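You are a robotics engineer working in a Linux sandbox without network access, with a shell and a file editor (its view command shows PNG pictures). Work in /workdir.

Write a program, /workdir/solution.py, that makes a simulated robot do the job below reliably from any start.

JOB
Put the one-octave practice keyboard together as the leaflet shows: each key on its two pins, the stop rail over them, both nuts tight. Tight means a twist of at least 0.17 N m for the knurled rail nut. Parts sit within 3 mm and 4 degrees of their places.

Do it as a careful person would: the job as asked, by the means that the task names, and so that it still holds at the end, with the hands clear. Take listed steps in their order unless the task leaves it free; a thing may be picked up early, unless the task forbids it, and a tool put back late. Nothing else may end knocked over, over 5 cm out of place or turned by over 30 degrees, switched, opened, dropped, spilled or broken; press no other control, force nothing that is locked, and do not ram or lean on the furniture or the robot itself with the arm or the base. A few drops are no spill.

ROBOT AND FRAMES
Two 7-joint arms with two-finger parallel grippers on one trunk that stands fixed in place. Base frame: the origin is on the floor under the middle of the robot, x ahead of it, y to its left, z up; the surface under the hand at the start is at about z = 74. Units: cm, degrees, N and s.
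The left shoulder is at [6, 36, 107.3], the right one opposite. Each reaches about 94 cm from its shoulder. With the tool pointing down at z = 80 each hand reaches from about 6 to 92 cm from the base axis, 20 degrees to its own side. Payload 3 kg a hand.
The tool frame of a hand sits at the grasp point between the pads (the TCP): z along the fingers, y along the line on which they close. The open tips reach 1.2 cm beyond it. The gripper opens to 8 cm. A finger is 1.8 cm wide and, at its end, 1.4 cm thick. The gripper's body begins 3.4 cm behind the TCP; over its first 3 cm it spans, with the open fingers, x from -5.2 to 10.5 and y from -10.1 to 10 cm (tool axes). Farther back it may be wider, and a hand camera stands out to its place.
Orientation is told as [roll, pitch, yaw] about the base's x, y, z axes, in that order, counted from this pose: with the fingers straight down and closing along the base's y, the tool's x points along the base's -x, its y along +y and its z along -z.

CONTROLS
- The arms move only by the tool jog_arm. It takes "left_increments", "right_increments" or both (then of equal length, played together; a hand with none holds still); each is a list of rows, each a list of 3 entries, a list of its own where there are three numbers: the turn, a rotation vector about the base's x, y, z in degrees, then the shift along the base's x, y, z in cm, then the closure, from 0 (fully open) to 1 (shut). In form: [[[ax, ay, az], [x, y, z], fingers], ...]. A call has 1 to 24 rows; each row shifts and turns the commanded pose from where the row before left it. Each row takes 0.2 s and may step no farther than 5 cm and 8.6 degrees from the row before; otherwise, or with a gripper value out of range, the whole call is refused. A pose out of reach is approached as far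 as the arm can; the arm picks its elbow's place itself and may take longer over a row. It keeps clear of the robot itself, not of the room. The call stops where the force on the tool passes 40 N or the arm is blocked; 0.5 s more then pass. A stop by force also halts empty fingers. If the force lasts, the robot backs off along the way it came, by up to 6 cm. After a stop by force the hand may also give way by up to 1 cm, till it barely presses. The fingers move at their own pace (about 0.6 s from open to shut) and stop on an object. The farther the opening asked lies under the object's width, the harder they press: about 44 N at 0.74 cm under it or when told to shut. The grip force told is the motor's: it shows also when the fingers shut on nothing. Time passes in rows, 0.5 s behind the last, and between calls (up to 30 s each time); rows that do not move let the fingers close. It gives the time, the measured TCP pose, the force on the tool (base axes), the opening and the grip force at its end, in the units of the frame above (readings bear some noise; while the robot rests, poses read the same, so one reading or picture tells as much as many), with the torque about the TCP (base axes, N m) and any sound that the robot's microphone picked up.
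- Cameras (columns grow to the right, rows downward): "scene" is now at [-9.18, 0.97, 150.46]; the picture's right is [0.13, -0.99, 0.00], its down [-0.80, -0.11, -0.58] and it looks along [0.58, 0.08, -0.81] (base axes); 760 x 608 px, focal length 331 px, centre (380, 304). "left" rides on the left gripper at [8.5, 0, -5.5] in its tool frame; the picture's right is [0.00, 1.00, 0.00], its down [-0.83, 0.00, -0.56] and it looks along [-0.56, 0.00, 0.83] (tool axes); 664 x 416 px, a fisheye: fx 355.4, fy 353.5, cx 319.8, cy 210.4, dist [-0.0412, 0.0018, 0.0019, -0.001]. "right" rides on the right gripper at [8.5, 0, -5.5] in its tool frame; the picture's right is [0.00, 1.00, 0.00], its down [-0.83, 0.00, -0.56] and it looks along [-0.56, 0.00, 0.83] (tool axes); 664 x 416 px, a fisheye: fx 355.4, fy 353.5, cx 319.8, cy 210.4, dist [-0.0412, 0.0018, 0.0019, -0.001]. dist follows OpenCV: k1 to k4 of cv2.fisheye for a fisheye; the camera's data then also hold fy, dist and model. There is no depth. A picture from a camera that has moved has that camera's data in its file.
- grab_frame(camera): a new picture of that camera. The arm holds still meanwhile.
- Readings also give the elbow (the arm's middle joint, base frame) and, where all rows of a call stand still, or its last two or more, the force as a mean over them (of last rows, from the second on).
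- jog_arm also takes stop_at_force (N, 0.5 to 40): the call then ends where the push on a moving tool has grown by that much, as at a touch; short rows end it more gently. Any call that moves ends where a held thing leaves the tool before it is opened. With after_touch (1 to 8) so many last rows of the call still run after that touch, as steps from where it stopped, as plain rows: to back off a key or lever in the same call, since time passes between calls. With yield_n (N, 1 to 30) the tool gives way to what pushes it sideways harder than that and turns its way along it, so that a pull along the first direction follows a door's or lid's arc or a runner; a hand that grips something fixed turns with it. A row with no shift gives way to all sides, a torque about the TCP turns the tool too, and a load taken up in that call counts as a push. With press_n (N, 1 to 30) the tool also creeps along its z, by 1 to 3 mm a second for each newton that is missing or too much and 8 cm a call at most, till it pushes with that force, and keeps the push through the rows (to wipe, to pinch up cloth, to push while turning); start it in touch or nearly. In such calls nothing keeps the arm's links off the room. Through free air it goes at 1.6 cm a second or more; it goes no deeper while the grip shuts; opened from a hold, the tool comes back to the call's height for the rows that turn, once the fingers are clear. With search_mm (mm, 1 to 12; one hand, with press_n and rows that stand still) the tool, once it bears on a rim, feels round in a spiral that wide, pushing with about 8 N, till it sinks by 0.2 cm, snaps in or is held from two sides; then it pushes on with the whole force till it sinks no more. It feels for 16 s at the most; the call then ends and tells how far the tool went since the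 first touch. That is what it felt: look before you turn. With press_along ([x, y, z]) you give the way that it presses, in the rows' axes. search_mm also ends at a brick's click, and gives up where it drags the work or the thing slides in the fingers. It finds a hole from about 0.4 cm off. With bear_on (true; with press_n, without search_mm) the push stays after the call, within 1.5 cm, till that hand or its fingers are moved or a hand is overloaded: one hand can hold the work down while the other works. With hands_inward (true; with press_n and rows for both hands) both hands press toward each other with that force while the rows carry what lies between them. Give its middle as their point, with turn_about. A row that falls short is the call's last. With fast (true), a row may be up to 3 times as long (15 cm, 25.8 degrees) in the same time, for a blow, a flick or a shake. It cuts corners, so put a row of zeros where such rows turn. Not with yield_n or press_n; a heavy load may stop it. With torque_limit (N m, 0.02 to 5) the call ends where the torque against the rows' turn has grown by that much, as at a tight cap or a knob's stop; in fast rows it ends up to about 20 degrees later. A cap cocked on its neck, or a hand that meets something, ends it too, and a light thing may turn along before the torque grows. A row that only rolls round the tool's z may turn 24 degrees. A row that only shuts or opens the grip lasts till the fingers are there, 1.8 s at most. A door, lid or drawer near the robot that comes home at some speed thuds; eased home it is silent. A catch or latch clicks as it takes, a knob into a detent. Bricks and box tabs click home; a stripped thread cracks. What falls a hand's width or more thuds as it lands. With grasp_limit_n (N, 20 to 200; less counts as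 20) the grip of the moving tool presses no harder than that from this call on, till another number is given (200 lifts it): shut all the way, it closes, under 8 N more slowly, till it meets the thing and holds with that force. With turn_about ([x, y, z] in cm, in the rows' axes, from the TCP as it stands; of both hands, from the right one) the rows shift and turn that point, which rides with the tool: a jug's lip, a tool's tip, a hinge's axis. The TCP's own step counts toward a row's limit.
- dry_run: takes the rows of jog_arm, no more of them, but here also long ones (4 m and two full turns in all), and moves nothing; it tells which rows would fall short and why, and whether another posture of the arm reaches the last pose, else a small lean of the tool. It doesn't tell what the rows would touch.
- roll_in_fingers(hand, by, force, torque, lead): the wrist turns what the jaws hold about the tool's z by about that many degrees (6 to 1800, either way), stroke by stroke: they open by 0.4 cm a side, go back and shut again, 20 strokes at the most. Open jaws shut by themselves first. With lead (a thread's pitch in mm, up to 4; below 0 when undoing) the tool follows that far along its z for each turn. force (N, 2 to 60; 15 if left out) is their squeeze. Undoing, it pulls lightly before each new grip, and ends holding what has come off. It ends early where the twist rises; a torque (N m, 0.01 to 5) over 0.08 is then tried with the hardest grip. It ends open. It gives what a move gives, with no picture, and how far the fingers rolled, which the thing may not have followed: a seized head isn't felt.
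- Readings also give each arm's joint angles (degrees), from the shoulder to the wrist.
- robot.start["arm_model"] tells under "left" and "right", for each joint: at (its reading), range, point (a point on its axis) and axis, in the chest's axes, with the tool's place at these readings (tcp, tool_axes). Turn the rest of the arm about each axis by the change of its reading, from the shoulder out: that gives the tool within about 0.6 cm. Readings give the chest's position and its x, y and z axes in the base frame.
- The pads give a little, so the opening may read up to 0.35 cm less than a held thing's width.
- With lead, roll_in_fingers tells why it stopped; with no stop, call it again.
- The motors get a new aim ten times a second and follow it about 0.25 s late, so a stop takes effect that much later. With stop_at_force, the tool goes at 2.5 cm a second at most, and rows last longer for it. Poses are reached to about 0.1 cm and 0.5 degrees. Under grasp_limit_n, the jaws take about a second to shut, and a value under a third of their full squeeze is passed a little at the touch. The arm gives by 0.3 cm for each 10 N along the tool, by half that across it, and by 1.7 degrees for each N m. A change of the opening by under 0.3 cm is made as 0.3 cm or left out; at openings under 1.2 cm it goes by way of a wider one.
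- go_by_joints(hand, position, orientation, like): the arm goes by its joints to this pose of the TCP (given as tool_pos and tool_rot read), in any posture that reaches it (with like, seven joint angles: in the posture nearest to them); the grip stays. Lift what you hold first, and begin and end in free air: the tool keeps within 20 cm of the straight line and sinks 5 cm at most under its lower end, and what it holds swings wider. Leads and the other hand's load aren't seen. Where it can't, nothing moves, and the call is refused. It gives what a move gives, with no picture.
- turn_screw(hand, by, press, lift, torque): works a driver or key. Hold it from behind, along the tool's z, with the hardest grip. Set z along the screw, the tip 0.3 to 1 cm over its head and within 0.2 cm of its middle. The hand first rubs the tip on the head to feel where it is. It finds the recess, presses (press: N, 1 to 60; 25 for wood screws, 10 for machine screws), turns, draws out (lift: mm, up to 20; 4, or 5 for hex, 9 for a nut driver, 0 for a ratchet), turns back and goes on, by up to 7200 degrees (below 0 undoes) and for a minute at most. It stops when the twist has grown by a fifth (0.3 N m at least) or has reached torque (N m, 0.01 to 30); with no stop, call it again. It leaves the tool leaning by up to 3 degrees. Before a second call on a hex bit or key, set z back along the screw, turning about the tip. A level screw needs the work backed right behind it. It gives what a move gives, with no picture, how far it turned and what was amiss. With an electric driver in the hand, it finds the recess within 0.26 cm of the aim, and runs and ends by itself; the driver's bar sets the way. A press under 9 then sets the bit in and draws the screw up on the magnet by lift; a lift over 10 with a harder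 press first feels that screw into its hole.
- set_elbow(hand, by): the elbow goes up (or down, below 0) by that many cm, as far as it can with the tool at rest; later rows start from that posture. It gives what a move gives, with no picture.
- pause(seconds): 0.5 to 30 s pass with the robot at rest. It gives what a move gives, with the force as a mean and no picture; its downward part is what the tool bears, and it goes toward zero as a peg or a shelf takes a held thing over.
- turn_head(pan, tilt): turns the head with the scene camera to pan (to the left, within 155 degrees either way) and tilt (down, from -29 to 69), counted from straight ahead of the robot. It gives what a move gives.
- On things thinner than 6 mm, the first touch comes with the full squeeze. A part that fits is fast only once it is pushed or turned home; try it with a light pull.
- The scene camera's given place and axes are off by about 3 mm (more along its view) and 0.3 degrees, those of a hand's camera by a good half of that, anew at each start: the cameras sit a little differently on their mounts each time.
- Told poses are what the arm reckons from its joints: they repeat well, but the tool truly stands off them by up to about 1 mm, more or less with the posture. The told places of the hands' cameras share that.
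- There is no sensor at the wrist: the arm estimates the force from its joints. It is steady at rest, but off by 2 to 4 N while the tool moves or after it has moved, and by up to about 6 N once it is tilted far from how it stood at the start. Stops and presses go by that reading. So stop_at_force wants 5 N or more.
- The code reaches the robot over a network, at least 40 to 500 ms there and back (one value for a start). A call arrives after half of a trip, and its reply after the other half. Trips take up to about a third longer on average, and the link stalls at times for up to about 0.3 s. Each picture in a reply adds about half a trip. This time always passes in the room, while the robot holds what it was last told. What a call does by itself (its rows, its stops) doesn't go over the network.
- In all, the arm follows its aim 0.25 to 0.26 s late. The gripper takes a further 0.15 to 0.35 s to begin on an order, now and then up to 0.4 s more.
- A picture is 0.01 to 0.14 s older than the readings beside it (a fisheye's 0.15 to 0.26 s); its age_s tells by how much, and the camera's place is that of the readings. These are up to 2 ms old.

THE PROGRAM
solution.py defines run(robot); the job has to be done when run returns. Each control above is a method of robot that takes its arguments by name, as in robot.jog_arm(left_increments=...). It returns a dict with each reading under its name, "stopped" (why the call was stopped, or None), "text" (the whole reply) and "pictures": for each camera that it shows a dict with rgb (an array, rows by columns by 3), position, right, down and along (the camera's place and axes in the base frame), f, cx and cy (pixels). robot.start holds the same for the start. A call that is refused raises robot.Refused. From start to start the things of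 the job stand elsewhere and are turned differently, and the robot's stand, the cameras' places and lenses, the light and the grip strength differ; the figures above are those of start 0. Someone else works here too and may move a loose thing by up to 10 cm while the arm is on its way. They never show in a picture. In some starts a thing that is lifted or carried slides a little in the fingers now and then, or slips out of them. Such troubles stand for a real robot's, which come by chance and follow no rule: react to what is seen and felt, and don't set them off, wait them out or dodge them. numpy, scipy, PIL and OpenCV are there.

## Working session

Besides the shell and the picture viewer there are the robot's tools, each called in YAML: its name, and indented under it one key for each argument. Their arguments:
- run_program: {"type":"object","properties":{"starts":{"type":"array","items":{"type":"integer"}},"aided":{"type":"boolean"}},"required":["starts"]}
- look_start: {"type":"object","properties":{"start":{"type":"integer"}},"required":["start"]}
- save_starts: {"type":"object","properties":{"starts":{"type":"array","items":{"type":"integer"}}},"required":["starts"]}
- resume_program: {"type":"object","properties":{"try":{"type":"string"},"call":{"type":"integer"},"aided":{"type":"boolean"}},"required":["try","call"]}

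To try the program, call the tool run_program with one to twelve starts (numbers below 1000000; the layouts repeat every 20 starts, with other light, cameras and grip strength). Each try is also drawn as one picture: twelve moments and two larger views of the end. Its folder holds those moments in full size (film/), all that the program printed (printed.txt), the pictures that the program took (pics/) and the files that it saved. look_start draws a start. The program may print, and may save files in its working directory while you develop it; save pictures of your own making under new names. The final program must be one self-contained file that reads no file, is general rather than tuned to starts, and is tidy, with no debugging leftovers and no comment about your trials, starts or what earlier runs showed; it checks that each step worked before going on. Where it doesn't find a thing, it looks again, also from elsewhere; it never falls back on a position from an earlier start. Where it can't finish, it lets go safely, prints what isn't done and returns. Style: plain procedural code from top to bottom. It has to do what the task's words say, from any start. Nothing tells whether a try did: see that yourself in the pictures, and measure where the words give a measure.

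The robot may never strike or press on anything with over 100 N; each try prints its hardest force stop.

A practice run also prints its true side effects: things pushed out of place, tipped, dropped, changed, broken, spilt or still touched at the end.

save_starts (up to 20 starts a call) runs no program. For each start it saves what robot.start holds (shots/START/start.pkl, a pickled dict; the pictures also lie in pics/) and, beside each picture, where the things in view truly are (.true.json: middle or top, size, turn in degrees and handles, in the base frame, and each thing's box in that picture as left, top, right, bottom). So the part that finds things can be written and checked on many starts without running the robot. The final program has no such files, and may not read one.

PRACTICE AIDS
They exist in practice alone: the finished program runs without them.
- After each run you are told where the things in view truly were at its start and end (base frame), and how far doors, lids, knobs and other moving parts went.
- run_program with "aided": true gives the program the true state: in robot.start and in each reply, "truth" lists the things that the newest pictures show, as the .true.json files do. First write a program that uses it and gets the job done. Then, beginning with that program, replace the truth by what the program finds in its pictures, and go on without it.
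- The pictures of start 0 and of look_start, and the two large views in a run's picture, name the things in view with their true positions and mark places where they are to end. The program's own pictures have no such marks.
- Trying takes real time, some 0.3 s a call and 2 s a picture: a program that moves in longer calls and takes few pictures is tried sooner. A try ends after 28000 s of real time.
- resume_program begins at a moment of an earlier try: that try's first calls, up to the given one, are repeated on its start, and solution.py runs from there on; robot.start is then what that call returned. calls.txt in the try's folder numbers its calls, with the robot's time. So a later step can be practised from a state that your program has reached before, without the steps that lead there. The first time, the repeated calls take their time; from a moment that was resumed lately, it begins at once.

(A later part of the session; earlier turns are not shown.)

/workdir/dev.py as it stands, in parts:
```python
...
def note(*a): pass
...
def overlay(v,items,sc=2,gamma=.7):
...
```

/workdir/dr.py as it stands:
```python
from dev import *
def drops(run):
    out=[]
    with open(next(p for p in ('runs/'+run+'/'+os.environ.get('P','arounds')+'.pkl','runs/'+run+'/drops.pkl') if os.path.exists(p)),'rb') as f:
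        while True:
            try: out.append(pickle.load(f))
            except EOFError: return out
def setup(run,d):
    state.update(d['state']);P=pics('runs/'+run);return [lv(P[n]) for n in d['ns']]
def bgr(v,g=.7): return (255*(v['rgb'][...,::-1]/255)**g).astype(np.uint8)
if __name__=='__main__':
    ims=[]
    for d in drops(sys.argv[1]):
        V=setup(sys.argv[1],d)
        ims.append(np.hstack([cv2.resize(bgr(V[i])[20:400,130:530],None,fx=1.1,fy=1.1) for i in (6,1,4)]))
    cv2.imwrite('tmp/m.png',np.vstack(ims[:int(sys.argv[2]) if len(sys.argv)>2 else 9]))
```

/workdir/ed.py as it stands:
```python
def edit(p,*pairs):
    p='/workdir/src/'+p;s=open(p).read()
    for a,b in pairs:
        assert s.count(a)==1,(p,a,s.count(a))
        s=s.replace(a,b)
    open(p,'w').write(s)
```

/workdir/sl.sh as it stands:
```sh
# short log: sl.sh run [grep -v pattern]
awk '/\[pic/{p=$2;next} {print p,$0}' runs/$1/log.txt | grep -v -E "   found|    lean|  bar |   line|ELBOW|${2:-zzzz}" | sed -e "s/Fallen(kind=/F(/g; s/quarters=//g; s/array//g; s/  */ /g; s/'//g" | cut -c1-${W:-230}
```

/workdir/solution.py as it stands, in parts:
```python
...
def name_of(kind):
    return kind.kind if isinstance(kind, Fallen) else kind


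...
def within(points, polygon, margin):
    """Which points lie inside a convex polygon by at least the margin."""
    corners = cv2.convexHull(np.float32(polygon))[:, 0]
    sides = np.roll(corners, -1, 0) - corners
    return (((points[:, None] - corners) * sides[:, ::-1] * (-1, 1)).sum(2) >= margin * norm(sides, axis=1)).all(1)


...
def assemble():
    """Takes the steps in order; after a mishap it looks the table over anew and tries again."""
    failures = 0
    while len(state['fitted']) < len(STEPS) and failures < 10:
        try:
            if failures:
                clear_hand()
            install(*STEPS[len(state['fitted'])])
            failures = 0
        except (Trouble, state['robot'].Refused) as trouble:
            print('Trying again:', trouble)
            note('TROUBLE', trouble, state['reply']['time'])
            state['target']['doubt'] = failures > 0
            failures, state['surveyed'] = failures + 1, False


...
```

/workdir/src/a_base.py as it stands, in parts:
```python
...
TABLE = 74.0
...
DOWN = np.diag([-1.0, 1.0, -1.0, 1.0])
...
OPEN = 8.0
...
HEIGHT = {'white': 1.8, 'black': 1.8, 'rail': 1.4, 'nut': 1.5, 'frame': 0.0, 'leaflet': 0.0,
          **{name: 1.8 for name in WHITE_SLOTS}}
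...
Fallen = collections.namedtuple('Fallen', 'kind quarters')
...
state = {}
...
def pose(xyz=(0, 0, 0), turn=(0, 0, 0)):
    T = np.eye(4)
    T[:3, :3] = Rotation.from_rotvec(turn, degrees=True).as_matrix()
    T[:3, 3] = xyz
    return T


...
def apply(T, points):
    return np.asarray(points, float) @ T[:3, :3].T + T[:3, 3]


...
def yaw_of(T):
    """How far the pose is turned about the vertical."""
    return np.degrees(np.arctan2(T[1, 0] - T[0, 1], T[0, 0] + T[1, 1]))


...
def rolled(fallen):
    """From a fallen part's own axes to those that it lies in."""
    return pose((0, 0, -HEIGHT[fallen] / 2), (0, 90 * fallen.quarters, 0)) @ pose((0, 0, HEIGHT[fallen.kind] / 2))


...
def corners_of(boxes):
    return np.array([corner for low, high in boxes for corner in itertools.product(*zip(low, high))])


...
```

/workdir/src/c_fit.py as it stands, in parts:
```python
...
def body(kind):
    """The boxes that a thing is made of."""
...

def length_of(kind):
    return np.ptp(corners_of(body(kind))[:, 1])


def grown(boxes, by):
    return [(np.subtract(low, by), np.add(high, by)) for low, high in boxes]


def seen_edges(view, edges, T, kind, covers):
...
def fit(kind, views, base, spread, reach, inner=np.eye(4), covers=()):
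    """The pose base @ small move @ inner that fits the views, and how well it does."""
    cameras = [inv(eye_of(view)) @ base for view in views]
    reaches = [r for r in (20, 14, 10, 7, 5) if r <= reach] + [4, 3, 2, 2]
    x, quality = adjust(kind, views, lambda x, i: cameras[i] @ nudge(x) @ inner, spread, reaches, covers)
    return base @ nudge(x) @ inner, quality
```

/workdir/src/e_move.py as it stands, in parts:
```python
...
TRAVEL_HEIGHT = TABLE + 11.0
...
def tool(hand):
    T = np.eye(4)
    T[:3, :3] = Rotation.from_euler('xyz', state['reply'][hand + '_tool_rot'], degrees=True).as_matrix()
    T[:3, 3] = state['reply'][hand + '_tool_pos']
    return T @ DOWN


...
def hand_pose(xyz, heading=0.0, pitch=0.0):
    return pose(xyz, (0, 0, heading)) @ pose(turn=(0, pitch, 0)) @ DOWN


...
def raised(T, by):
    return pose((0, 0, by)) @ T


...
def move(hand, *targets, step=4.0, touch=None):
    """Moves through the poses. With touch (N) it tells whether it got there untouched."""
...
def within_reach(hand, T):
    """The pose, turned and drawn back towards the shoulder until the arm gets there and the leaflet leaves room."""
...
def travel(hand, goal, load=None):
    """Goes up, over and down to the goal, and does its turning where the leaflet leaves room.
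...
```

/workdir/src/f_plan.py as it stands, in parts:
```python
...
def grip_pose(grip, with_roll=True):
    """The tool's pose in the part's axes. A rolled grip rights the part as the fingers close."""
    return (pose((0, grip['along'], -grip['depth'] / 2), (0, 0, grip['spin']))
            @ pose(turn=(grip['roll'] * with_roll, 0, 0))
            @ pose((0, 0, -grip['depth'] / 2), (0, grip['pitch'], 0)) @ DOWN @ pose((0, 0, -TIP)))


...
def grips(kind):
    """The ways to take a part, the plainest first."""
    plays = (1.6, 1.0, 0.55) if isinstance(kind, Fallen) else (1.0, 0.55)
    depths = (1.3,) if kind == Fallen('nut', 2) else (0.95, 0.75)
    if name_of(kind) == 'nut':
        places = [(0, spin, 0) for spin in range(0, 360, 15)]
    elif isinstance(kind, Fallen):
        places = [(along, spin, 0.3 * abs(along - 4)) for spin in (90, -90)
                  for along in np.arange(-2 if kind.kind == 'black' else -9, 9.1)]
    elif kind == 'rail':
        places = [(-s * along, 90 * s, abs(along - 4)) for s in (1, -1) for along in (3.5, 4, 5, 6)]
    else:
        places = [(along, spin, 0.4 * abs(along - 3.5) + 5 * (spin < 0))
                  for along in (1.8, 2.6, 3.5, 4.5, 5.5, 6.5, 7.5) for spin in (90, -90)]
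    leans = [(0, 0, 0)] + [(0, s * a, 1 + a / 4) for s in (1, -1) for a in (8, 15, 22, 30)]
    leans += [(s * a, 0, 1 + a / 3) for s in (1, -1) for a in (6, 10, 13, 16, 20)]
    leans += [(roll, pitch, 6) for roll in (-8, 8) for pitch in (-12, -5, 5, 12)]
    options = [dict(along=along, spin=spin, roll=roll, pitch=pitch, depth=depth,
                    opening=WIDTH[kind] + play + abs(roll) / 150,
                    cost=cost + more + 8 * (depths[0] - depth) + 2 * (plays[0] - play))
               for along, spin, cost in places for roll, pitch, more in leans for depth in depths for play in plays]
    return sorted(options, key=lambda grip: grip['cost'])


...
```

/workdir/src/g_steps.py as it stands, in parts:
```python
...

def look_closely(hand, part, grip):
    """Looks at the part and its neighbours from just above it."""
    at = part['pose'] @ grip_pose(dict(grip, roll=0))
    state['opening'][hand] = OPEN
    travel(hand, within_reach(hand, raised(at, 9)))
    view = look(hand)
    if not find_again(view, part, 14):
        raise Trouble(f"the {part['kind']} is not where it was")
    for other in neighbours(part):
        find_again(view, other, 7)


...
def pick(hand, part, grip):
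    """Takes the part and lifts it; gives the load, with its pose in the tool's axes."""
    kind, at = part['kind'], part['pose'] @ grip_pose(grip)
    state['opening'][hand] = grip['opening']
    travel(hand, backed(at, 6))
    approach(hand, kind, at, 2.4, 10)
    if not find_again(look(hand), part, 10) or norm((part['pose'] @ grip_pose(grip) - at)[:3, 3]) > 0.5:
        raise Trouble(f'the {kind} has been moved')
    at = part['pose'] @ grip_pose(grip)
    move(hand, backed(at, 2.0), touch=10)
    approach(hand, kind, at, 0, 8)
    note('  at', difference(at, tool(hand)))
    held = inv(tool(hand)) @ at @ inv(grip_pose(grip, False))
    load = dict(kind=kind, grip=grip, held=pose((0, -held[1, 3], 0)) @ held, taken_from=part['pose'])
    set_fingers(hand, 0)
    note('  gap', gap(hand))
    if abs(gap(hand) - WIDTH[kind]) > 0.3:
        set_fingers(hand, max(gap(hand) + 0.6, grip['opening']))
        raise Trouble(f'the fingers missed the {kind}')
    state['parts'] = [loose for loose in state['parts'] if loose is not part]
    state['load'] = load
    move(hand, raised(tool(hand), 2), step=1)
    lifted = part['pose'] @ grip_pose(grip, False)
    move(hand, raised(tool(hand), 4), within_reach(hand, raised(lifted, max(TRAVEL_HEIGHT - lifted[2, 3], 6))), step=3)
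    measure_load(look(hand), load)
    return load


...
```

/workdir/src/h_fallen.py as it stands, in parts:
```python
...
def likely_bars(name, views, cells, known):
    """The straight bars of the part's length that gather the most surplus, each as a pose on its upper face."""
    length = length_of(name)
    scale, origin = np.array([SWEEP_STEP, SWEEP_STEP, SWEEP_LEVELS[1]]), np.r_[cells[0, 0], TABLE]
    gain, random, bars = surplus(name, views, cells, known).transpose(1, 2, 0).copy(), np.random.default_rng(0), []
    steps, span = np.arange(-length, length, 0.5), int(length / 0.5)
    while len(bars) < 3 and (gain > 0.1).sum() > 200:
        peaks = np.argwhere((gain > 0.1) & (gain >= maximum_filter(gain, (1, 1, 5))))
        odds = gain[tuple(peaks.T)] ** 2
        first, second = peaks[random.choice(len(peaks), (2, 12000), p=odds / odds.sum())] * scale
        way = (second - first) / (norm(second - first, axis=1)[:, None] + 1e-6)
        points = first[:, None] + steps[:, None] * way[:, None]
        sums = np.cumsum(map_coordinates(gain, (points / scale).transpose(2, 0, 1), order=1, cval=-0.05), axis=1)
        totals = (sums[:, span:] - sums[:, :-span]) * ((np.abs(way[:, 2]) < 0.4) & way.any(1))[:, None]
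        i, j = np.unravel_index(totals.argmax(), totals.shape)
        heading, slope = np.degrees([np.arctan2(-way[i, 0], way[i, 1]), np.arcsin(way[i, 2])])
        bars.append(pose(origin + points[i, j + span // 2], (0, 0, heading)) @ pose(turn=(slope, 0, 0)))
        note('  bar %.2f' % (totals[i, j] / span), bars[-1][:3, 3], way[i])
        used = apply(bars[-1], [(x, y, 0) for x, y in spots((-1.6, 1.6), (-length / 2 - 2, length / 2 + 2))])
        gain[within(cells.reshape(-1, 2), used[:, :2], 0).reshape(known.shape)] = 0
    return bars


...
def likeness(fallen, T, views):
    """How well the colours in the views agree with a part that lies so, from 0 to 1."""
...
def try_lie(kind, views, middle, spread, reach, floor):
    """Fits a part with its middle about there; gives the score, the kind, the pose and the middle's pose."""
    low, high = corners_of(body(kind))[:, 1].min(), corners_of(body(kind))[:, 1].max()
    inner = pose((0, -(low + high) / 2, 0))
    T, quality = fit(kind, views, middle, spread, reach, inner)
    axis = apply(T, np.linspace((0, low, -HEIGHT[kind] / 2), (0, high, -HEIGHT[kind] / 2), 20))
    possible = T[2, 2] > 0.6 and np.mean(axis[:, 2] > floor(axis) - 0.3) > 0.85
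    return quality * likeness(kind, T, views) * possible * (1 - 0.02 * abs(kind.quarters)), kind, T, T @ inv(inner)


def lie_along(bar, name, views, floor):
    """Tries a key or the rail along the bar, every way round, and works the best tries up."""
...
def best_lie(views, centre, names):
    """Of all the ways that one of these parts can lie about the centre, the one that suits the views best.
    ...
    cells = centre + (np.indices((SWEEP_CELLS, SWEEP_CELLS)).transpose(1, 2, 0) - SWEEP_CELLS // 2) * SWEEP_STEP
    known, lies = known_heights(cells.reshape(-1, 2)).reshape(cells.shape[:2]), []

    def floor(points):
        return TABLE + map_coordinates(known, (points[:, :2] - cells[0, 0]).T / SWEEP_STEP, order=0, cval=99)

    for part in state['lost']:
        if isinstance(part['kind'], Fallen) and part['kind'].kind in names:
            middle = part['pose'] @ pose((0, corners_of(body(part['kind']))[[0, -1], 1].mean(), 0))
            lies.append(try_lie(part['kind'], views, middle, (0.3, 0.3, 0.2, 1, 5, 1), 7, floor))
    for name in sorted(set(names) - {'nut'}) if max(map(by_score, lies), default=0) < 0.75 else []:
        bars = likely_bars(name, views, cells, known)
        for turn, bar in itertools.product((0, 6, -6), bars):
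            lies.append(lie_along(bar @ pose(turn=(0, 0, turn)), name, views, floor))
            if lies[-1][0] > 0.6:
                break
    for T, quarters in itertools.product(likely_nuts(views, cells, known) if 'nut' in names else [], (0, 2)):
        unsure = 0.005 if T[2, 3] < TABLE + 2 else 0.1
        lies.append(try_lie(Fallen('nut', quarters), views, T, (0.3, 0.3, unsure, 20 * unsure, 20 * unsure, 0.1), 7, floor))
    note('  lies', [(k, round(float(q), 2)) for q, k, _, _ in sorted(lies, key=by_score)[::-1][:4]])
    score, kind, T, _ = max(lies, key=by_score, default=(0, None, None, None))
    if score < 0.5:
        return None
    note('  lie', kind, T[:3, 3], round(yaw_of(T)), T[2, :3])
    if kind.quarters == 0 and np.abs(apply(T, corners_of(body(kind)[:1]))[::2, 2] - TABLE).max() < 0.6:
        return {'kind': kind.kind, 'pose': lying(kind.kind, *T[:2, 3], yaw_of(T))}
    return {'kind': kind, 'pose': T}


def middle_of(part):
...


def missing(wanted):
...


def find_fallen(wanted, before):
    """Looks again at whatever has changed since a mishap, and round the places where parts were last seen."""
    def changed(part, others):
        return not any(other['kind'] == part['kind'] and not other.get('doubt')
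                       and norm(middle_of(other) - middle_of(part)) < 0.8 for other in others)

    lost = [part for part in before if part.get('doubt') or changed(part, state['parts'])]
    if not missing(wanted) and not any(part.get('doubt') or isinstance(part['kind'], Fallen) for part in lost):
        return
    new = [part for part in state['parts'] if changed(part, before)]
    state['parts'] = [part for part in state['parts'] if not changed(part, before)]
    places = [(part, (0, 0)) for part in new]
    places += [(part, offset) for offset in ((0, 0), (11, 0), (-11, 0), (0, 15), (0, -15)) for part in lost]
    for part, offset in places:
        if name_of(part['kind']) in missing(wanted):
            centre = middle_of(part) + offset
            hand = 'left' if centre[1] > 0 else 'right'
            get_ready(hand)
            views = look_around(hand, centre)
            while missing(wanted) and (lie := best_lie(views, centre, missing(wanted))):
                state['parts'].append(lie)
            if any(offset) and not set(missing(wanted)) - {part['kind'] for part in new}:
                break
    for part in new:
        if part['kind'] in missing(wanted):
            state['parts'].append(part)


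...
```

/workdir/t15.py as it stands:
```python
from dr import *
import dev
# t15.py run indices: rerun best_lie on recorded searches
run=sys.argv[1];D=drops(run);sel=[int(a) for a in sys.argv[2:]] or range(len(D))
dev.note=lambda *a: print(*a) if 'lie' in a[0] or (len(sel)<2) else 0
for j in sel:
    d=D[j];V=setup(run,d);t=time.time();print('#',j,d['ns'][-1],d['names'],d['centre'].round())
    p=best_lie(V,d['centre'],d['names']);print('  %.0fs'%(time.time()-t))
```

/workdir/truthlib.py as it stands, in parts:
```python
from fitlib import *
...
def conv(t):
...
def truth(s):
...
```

```bash
cd /workdir && python - <<'E'
from ed import edit
edit('c_fit.py',
('''def length_of(kind):
    return np.ptp(corners_of(body(kind))[:, 1])
''','''def length_of(kind):
    return np.ptp(corners_of(body(kind))[:, 1])


def midway(kind):
    """From a part's origin to the middle of its length."""
    return pose((0, corners_of(body(kind))[:, 1].min() + length_of(kind) / 2, 0))
'''))
edit('h_fallen.py',
('''    low, high = corners_of(body(kind))[:, 1].min(), corners_of(body(kind))[:, 1].max()
    inner = pose((0, -(low + high) / 2, 0))
    T, quality = fit(kind, views, middle, spread, reach, inner)
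    axis = apply(T, np.linspace((0, low, -HEIGHT[kind] / 2), (0, high, -HEIGHT[kind] / 2), 20))
''','''    T, quality = fit(kind, views, middle, spread, reach, inv(midway(kind)))
    axis = apply(T @ midway(kind), [(0, y, -HEIGHT[kind] / 2) for y in np.linspace(-0.5, 0.5, 20) * length_of(kind)])
'''),
("kind, T, T @ inv(inner)\n","kind, T, T @ midway(kind)\n"),
('''            middle = part['pose'] @ pose((0, corners_of(body(part['kind']))[[0, -1], 1].mean(), 0))
''','''            middle = part['pose'] @ midway(part['kind'])
'''))
E
(timeout 500 python -u t15.py 028_start8 4 5 7 11 12 > tmp/o1.txt &  timeout 500 python -u t15.py 028_start5 9 10 1 2 4 5 > tmp/o2.txt; wait); cat tmp/o1.txt tmp/o2.txt | sed "s/Fallen(kind=//g; s/quarters=//g; s/'//g"
```

```text
# 4 203 [G, B] [ 61. -14.]
  lies [(B, 2), 0.52), (G, 2), 0.51), (B, 2), 0.46), (G, 0), 0.45)]
  lie B, 2) [ 56.34 -13.42  77.33] 94 [-0.01  0.12  0.99]
  166s
# 5 203 [G] [ 61. -14.]
  lies [(G, 2), 0.41), (G, 1), 0.37), (G, 2), 0.2), (G, 0), 0.13)]
  86s
# 7 237 [G, B] [ 61. -14.]
  lies [(B, 2), 0.49), (B, 1), 0.47), (G, 2), 0.47), (G, 2), 0.47)]
  192s
# 11 278 [G, B] [ 55. -13.]
  lies [(G, 1), 0.76), (B, 1), 0.72), (B, 2), 0.14), (G, 2), 0.05)]
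  lie G, 1) [ 60.06 -13.16  76.89] -88 [0.06 0.   1.  ]
  26s
# 12 278 [B] [ 55. -13.]
# 9 323 [A] [55. 27.]
  lies [(A, 0), 0.85)]
  lie A, 0) [55.58 26.4  75.86] -87 [-0.71 -0.01  0.7 ]
  0s
# 10 330 [A] [66. 27.]
  lies [(A, 2), 0.51), (A, -1), 0.48), (A, 1), 0.43), (A, 2), 0.42)]
  lie A, 2) [54.95 27.23 75.85] 90 [-0.1  0.   1. ]
  72s
# 1 76 [D] [ 57. -51.]
  lies [(D, 0), 0.59), (D, 0), 0.39), (D, 0), 0.38), (D, 0), 0.35)]
  lie D, 0) [ 57.05 -50.89  75.64] -90 [-0.  0.  1.]
  81s
# 2 111 [black] [56. 25.]
  lies [(black, 0), 0.74)]
  lie black, 0) [55.96 25.46 75.77] -86 [0.01 0.01 1.  ]
  10s
# 4 169 [black] [ 51. -27.]
  lies [(black, 0), 0.62)]
  lie black, 0) [ 51.09 -26.88  75.63] -90 [0.01 0.01 1.  ]
  10s
# 5 186 [black] [ 51. -27.]
  lies [(black, 0), 0.65)]
  lie black, 0) [ 51.53 -26.62  75.61] -90 [0.01 0.02 1.  ]
  10s
```

```bash
cd /workdir && python - <<'E'
from ed import edit
edit('h_fallen.py',
('''        for turn, bar in itertools.product((0, 6, -6), bars):
            lies.append(lie_along(bar @ pose(turn=(0, 0, turn)), name, views, floor))
''','''        for turn, bar in itertools.product(((0, 0, 0), (0, 45, 0), (0, 0, 6), (0, 0, -6)), bars):
            lies.append(lie_along(bar @ pose(turn=turn), name, views, floor))
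'''))
E
(timeout 500 python -u t15.py 028_start8 5 > tmp/o1.txt &  timeout 500 python -u t15.py 028_start5 10 > tmp/o2.txt; wait); cat tmp/o1.txt tmp/o2.txt | sed "s/Fallen(kind=//g; s/quarters=//g; s/'//g"; python - <<'E'
from dr import *
d=drops('028_start8')[5];V=setup('028_start8',d)
print([(p['kind'],middle_of(p).round()) for p in state['parts']])
cv2.imwrite('tmp/m.png',np.hstack([bgr(V[i])[:, 140:520] for i in (6,1,4,3)]))
E
```

```text
# 5 203 [G] [ 61. -14.]
  bar 0.57 [ 57.14 -12.41  76.47] [ 0.99  0.13 -0.11]
  bar 0.44 [ 62.42 -15.6   75.22] [0.99 0.14 0.03]
  bar 0.39 [ 56.91 -14.25  76.58] [ 0.98  0.13 -0.13]
   along [(G, 2), 0.36), (G, 2), 0.41)]
   along [(G, 0), 0.08), (G, 0), 0.09)]
   along [(G, 2), 0.0), (G, -1), 0.05)]
   along [(G, 2), 0.0), (G, -1), 0.08)]
   along [(G, 1), 0.04), (G, 0), 0.09)]
   along [(G, -1), 0.0), (G, 2), 0.0)]
   along [(G, -1), 0.37), (G, 1), 0.37)]
   along [(G, 0), 0.1), (G, 0), 0.13)]
   along [(G, 2), 0.0), (G, -1), 0.03)]
   along [(G, 1), 0.19), (G, 2), 0.2)]
   along [(G, -1), 0.02), (G, 2), 0.05)]
   along [(G, -1), 0.0), (G, 2), 0.0)]
  lies [(G, 2), 0.41), (G, 1), 0.37), (G, 2), 0.2), (G, 0), 0.13)]
  147s
# 10 330 [A] [66. 27.]
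  bar 0.43 [57.   26.76 75.92] [ 1.    0.   -0.03]
  bar 0.28 [57.25 28.51 74.9 ] [1. 0. 0.]
  bar 0.22 [79.95 36.4  82.63] [-0.37  0.93 -0.05]
   along [(A, 2), 0.41), (A, 2), 0.51)]
   along [(A, 2), 0.32), (A, 1), 0.4)]
   along [(A, -1), 0.05), (A, 1), 0.2)]
   along [(A, -1), 0.45), (A, 1), 0.48)]
   along [(A, -1), 0.0), (A, 2), 0.0)]
   along [(A, -1), 0.09), (A, 1), 0.12)]
   along [(A, -1), 0.4), (A, 1), 0.43)]
   along [(A, -1), 0.38), (A, 2), 0.42)]
   along [(A, 0), 0.07), (A, 0), 0.18)]
   along [(A, 2), 0.39), (A, -1), 0.41)]
   along [(A, 2), 0.48), (A, -1), 0.48)]
   along [(A, 0), 0.12), (A, 1), 0.14)]
  lies [(A, 2), 0.51), (A, 1), 0.48), (A, -1), 0.48), (A, 1), 0.43)]
  lie A, 2) [54.95 27.23 75.85] 90 [-0.1  0.   1. ]
  128s
[('A', array([54., 35.])), ('black', array([56., 29.])), ('black', array([ 59., -19.])), ('black', array([ 64., -10.])), ('rail', array([67., 24.])), ('nut', array([ 74., -21.])), ('nut', array([ 85., -22.])), (Fallen(kind='B', quarters=2), array([ 50., -16.]))]
```

View /workdir/tmp/m.png

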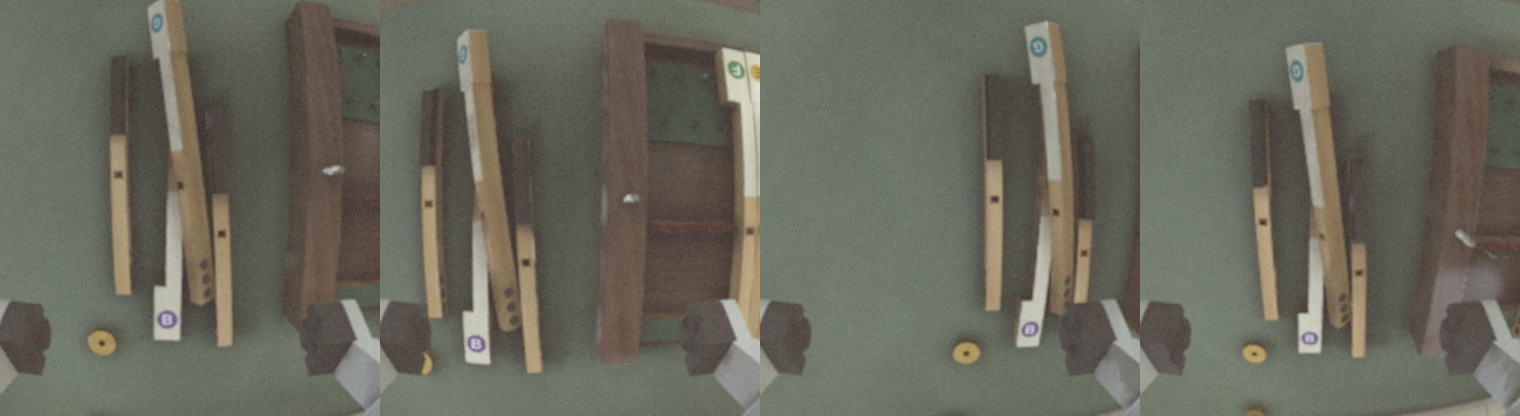

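```bash
cd /workdir && cat > t22.py <<'E'
from dr import *
import dev
run=sys.argv[1];d=drops(run)[int(sys.argv[2])];V=setup(run,d);state['lost']=[]
dev.note=lambda *a: print(*a)
best_lie(V,d['centre'],[sys.argv[3]])
E
(timeout 500 python -u t22.py 028_start8 4 G > tmp/o1.txt &  timeout 500 python -u t22.py 028_start8 7 G > tmp/o2.txt; wait); cat tmp/o1.txt tmp/o2.txt | sed "s/Fallen(kind=//g; s/quarters=//g; s/'//g"
```

```text
  bar 0.65 [ 57.13 -13.44  77.14] [ 0.98  0.12 -0.14]
  bar 0.50 [ 56.92 -15.34  76.33] [ 0.99  0.12 -0.08]
  bar 0.39 [ 62.6  -16.66  75.28] [-0.99 -0.11 -0.03]
   along [(G, -1), 0.44), (G, 2), 0.51)]
   along [(G, 0), 0.24), (G, 0), 0.45)]
   along [(G, 0), 0.09), (G, 0), 0.1)]
   along [(G, -1), 0.45), (G, 1), 0.54)]
   along [(G, -1), 0.14), (G, 0), 0.21)]
   along [(G, -1), 0.04), (G, 0), 0.08)]
   along [(G, -1), 0.3), (G, 0), 0.32)]
   along [(G, 2), 0.24), (G, 1), 0.26)]
   along [(G, 0), 0.07), (G, 1), 0.13)]
   along [(G, 2), 0.39), (G, -1), 0.45)]
   along [(G, 0), 0.16), (G, 0), 0.26)]
   along [(G, 2), 0.09), (G, 0), 0.14)]
  lies [(G, 1), 0.54), (G, 2), 0.51), (G, 0), 0.45), (G, -1), 0.45)]
  lie G, 1) [ 64.89 -12.57  75.69] -84 [-0.3  -0.13  0.94]
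  bar 0.64 [ 57.27 -13.25  77.11] [ 0.98  0.13 -0.14]
  bar 0.50 [ 57.28 -15.08  76.34] [ 0.99  0.13 -0.08]
  bar 0.39 [ 61.81 -16.42  75.26] [0.99 0.13 0.03]
   along [(G, 2), 0.44), (G, 2), 0.47)]
   along [(G, 0), 0.22), (G, 2), 0.31)]
   along [(G, 0), 0.06), (G, 0), 0.07)]
   along [(G, -1), 0.52), (G, 2), 0.54)]
   along [(G, 0), 0.14), (G, 0), 0.25)]
   along [(G, -1), 0.07), (G, 0), 0.16)]
   along [(G, 2), 0.28), (G, 1), 0.31)]
   along [(G, 2), 0.31), (G, 1), 0.33)]
   along [(G, 0), 0.06), (G, 0), 0.08)]
   along [(G, 2), 0.46), (G, 2), 0.47)]
   along [(G, -1), 0.16), (G, 0), 0.24)]
   along [(G, 0), 0.11), (G, 0), 0.17)]
  lies [(G, 2), 0.54), (G, 2), 0.47), (G, 2), 0.47), (G, 1), 0.33)]
  lie G, 2) [ 50.83 -13.87  78.79] 96 [0.18 0.17 0.97]
```

```bash
cd /workdir && cat > t23.py <<'E'
from dr import *
run='028_start8';d=drops(run)[4];V=setup(run,d)
bar=pose((57.13,-13.44,77.14),(0,0,np.degrees(np.arctan2(-.98,.12))))@pose(turn=(np.degrees(np.arcsin(-.14)),0,0))
floor=lambda p:np.full(len(p),TABLE)
L=[]
for q in (0,1,-1):
  for roll in (-45,-25,0,25,45):
    for dx in (-.6,0,.6):
      for dz in (0,.7):
        L.append((try_lie(Fallen('G',q),V,bar@pose((dx,0,dz),(0,roll,0)),np.array((0.6, 1, 0.5, 2, 10, 3)),14,floor),q,roll,dx,dz))
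L.sort(key=lambda l:-l[0][0])
for l in L[:8]: print('%.2f like %.2f'%(l[0][0],likeness(l[0][1],l[0][2],V)),l[1:],l[0][2][:3,3],l[0][2][2,:3])
b=L[0][0]
cv2.imwrite('tmp/m.png',np.hstack([overlay(V[i],[(b[1],b[2],[])],1.6)[:,330:730] for i in (6,1,4,3)]))
E
python t23.py
```

```text
0.79 like 0.95 (0, 25, 0.6, 0.7) [ 60.15 -13.68  76.67] [-0.76 -0.11  0.64]
0.79 like 0.95 (0, 45, 0.6, 0.7) [ 60.15 -13.68  76.67] [-0.77 -0.11  0.63]
0.79 like 0.95 (0, 45, 0.6, 0) [ 60.15 -13.68  76.66] [-0.77 -0.11  0.63]
0.78 like 0.95 (0, 25, 0.6, 0) [ 60.15 -13.69  76.66] [-0.76 -0.11  0.64]
0.78 like 0.97 (1, -45, -0.6, 0.7) [ 60.   -12.6   76.56] [ 0.64 -0.11  0.76]
0.77 like 0.95 (1, -25, -0.6, 0) [ 60.   -12.61  76.56] [ 0.63 -0.11  0.77]
0.77 like 0.95 (1, -45, -0.6, 0) [ 60.   -12.6   76.56] [ 0.64 -0.11  0.76]
0.77 like 0.95 (1, -25, -0.6, 0.7) [ 60.   -12.61  76.56] [ 0.63 -0.11  0.77]
```

View /workdir/tmp/m.png

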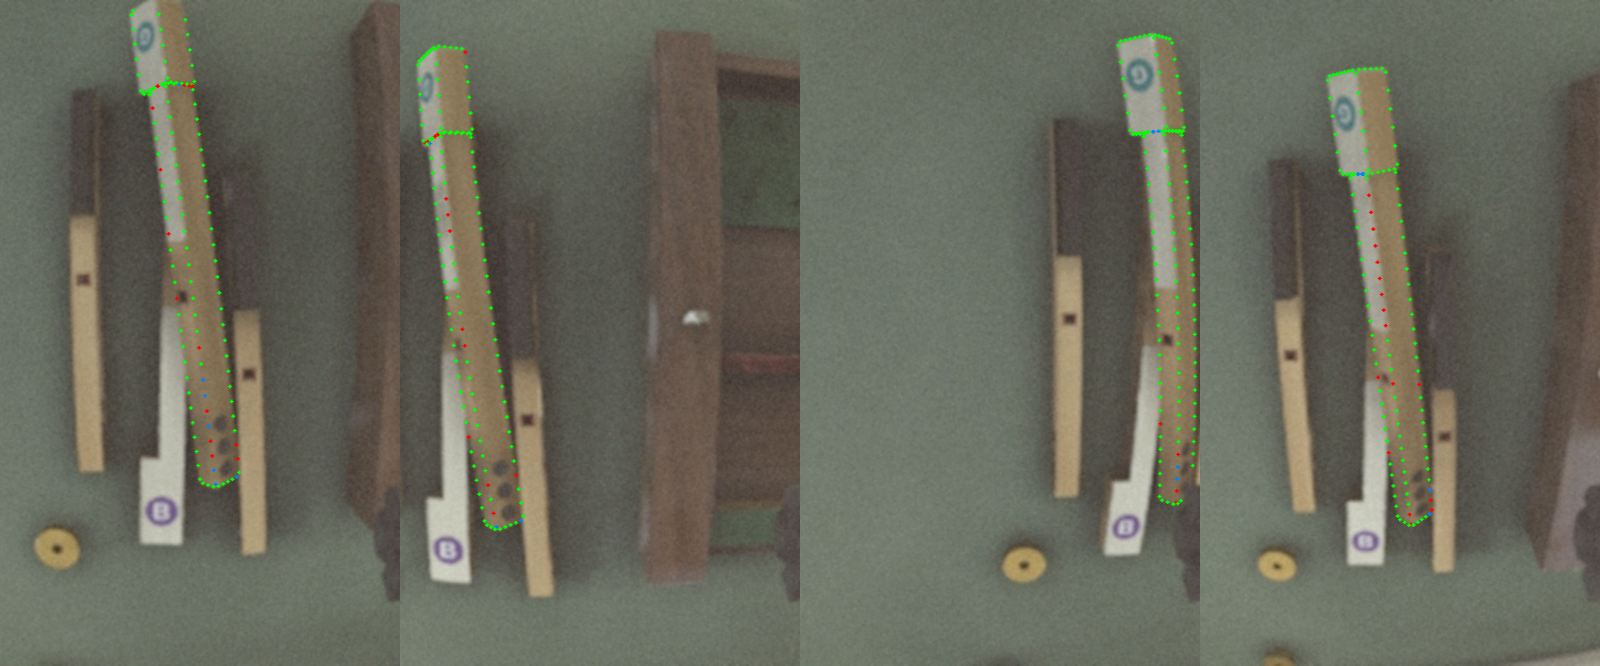

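```bash
cd /workdir && python - <<'E'
from ed import edit
edit('c_fit.py',
('''    """From a part's origin to the middle of its length."""
    return pose((0, corners_of(body(kind))[:, 1].min() + length_of(kind) / 2, 0))
''','''    """From a part's origin to its middle."""
    return pose((0, corners_of(body(kind))[:, 1].min() + length_of(kind) / 2, -HEIGHT[kind] / 2))
'''))
edit('h_fallen.py',
("[(0, y, -HEIGHT[kind] / 2) for y in np.linspace(-0.5, 0.5, 20) * length_of(kind)])","np.linspace((0, -0.5, 0), (0, 0.5, 0), 20) * length_of(kind))"),
("each as a pose on its upper face.","each as the pose of its middle."),
("bars.append(pose(origin + points[i, j + span // 2], (0, 0, heading)) @ pose(turn=(slope, 0, 0)))","bars.append(pose(origin + points[i, j + span // 2], (0, 0, heading)) @ pose((0, 0, -0.7), (slope, 0, 0)))"),
('''        unsure = 0.005 if T[2, 3] < TABLE + 2 else 0.1
        lies.append(try_lie(Fallen('nut', quarters), views, T, (0.3, 0.3, unsure, 20 * unsure, 20 * unsure, 0.1), 7, floor))
''','''        unsure = 0.005 if T[2, 3] < TABLE + 2 else 0.1
        spread = (0.3, 0.3, unsure, 20 * unsure, 20 * unsure, 0.1)
        lies.append(try_lie(Fallen('nut', quarters), views, T @ midway('nut'), spread, 7, floor))
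'''))
E
(timeout 500 python -u t22.py 028_start8 4 G > tmp/o1.txt &  timeout 500 python -u t22.py 028_start8 7 G > tmp/o2.txt; wait); cat tmp/o1.txt tmp/o2.txt | sed "s/Fallen(kind=//g; s/quarters=//g; s/'//g"
```

```text
  bar 0.65 [ 57.13 -13.44  76.44] [ 0.98  0.12 -0.14]
  bar 0.50 [ 56.92 -15.34  75.63] [ 0.99  0.12 -0.08]
  bar 0.39 [ 62.6  -16.66  74.58] [-0.99 -0.11 -0.03]
   along [(G, -1), 0.39), (G, 2), 0.51)]
   along [(G, 0), 0.28), (G, 2), 0.32)]
   along [(G, 0), 0.08), (G, 0), 0.11)]
   along [(G, 1), 0.47), (G, 0), 0.8)]
  lies [(G, 0), 0.8), (G, 2), 0.51), (G, 2), 0.32), (G, 0), 0.11)]
  lie G, 0) [ 60.14 -13.67  76.67] -86 [-0.76 -0.11  0.64]
  bar 0.64 [ 57.27 -13.25  76.41] [ 0.98  0.13 -0.14]
  bar 0.50 [ 57.28 -15.08  75.64] [ 0.99  0.13 -0.08]
  bar 0.39 [ 61.81 -16.42  74.56] [0.99 0.13 0.03]
   along [(G, -1), 0.41), (G, 2), 0.5)]
   along [(G, 0), 0.21), (G, 2), 0.28)]
   along [(G, 0), 0.08), (G, 0), 0.08)]
   along [(G, 1), 0.45), (G, 0), 0.74)]
  lies [(G, 0), 0.74), (G, 2), 0.5), (G, 2), 0.28), (G, 0), 0.08)]
  lie G, 0) [ 60.14 -13.63  76.7 ] -86 [-0.76 -0.11  0.64]
```

```bash
cd /workdir && python - <<'E'
from ed import edit
edit('f_plan.py',
('''    leans += [(s * a, 0, 1 + a / 3) for s in (1, -1) for a in (6, 10, 13, 16, 20)]
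''','''    rolls = (6, 10, 13, 16, 20, 28, 36) if isinstance(kind, Fallen) else (6, 10, 13, 16, 20)
    leans += [(s * a, 0, 1 + a / 3) for s in (1, -1) for a in rolls]
'''))
edit('g_steps.py',
('''def look_closely(hand, part, grip):
    """Looks at the part and its neighbours from just above it."""
    at = part['pose'] @ grip_pose(dict(grip, roll=0))
    state['opening'][hand] = OPEN
    travel(hand, within_reach(hand, raised(at, 9)))
''','''def above(hand, T, grip, height):
    """The tool's pose over its grip on a part at T, upright but for the grip's pitch."""
    at = T @ grip_pose(grip, False)
    return within_reach(hand, hand_pose(at[:3, 3] + (0, 0, height), yaw_of(at @ DOWN), grip['pitch']))


def look_closely(hand, part, grip):
    """Looks at the part and its neighbours from just above it."""
    state['opening'][hand] = OPEN
    travel(hand, above(hand, part['pose'], grip, 9))
'''),
('''    lifted = part['pose'] @ grip_pose(grip, False)
    move(hand, raised(tool(hand), 4), within_reach(hand, raised(lifted, max(TRAVEL_HEIGHT - lifted[2, 3], 6))), step=3)
''','''    move(hand, raised(tool(hand), 4), above(hand, part['pose'], grip, max(TRAVEL_HEIGHT - at[2, 3], 8)), step=3)
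'''))
edit('h_fallen.py',
('''    note('  lie', kind,''','''    ways = [Fallen(kind.kind, quarters) for quarters in (0, 1, -1, 2)]
    kind, T = max(((way, T @ rolled(kind) @ inv(rolled(way))) for way in ways), key=lambda lie: lie[1][2, 2])
    note('  lie', kind,'''))
E
grep -n "within_reach" src/*.py | cut -c1-170
```

```text
src/e_move.py:218:def within_reach(hand, T):
src/g_steps.py:54:        travel(hand, within_reach(hand, T))
src/g_steps.py:100:    return within_reach(hand, hand_pose(at[:3, 3] + (0, 0, height), yaw_of(at @ DOWN), grip['pitch']))
src/g_steps.py:319:        travel(hand, within_reach(hand, raised(at @ pose((0, beside, 0)), height)))
src/h_fallen.py:15:        travel(hand, within_reach(hand, T))
```

```bash
cd /workdir && python - <<'E'
from ed import edit
edit('h_fallen.py',
('''        if name_of(part['kind']) in missing(wanted):
            centre = middle_of(part) + offset
''','''        centre = middle_of(part) + offset
        if name_of(part['kind']) in missing(wanted) and within(centre[None], state['table'], -5).all():
'''))
E
cat > tmp/s1.py <<'E'

SEED=2;MAX_DROPS=6;P_DROP={'key':0.25,'rail':0.7,'nut':0.6}
E
python mk.py tmp/dbg.py tmp/s1.py tmp/stress.py && sed -i 's/failures < 10/failures < 6/' solution.py && python -c "import solution" && rm -f log.txt fits.pkl states.pkl arounds.pkl
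```

```text
(no output)
```

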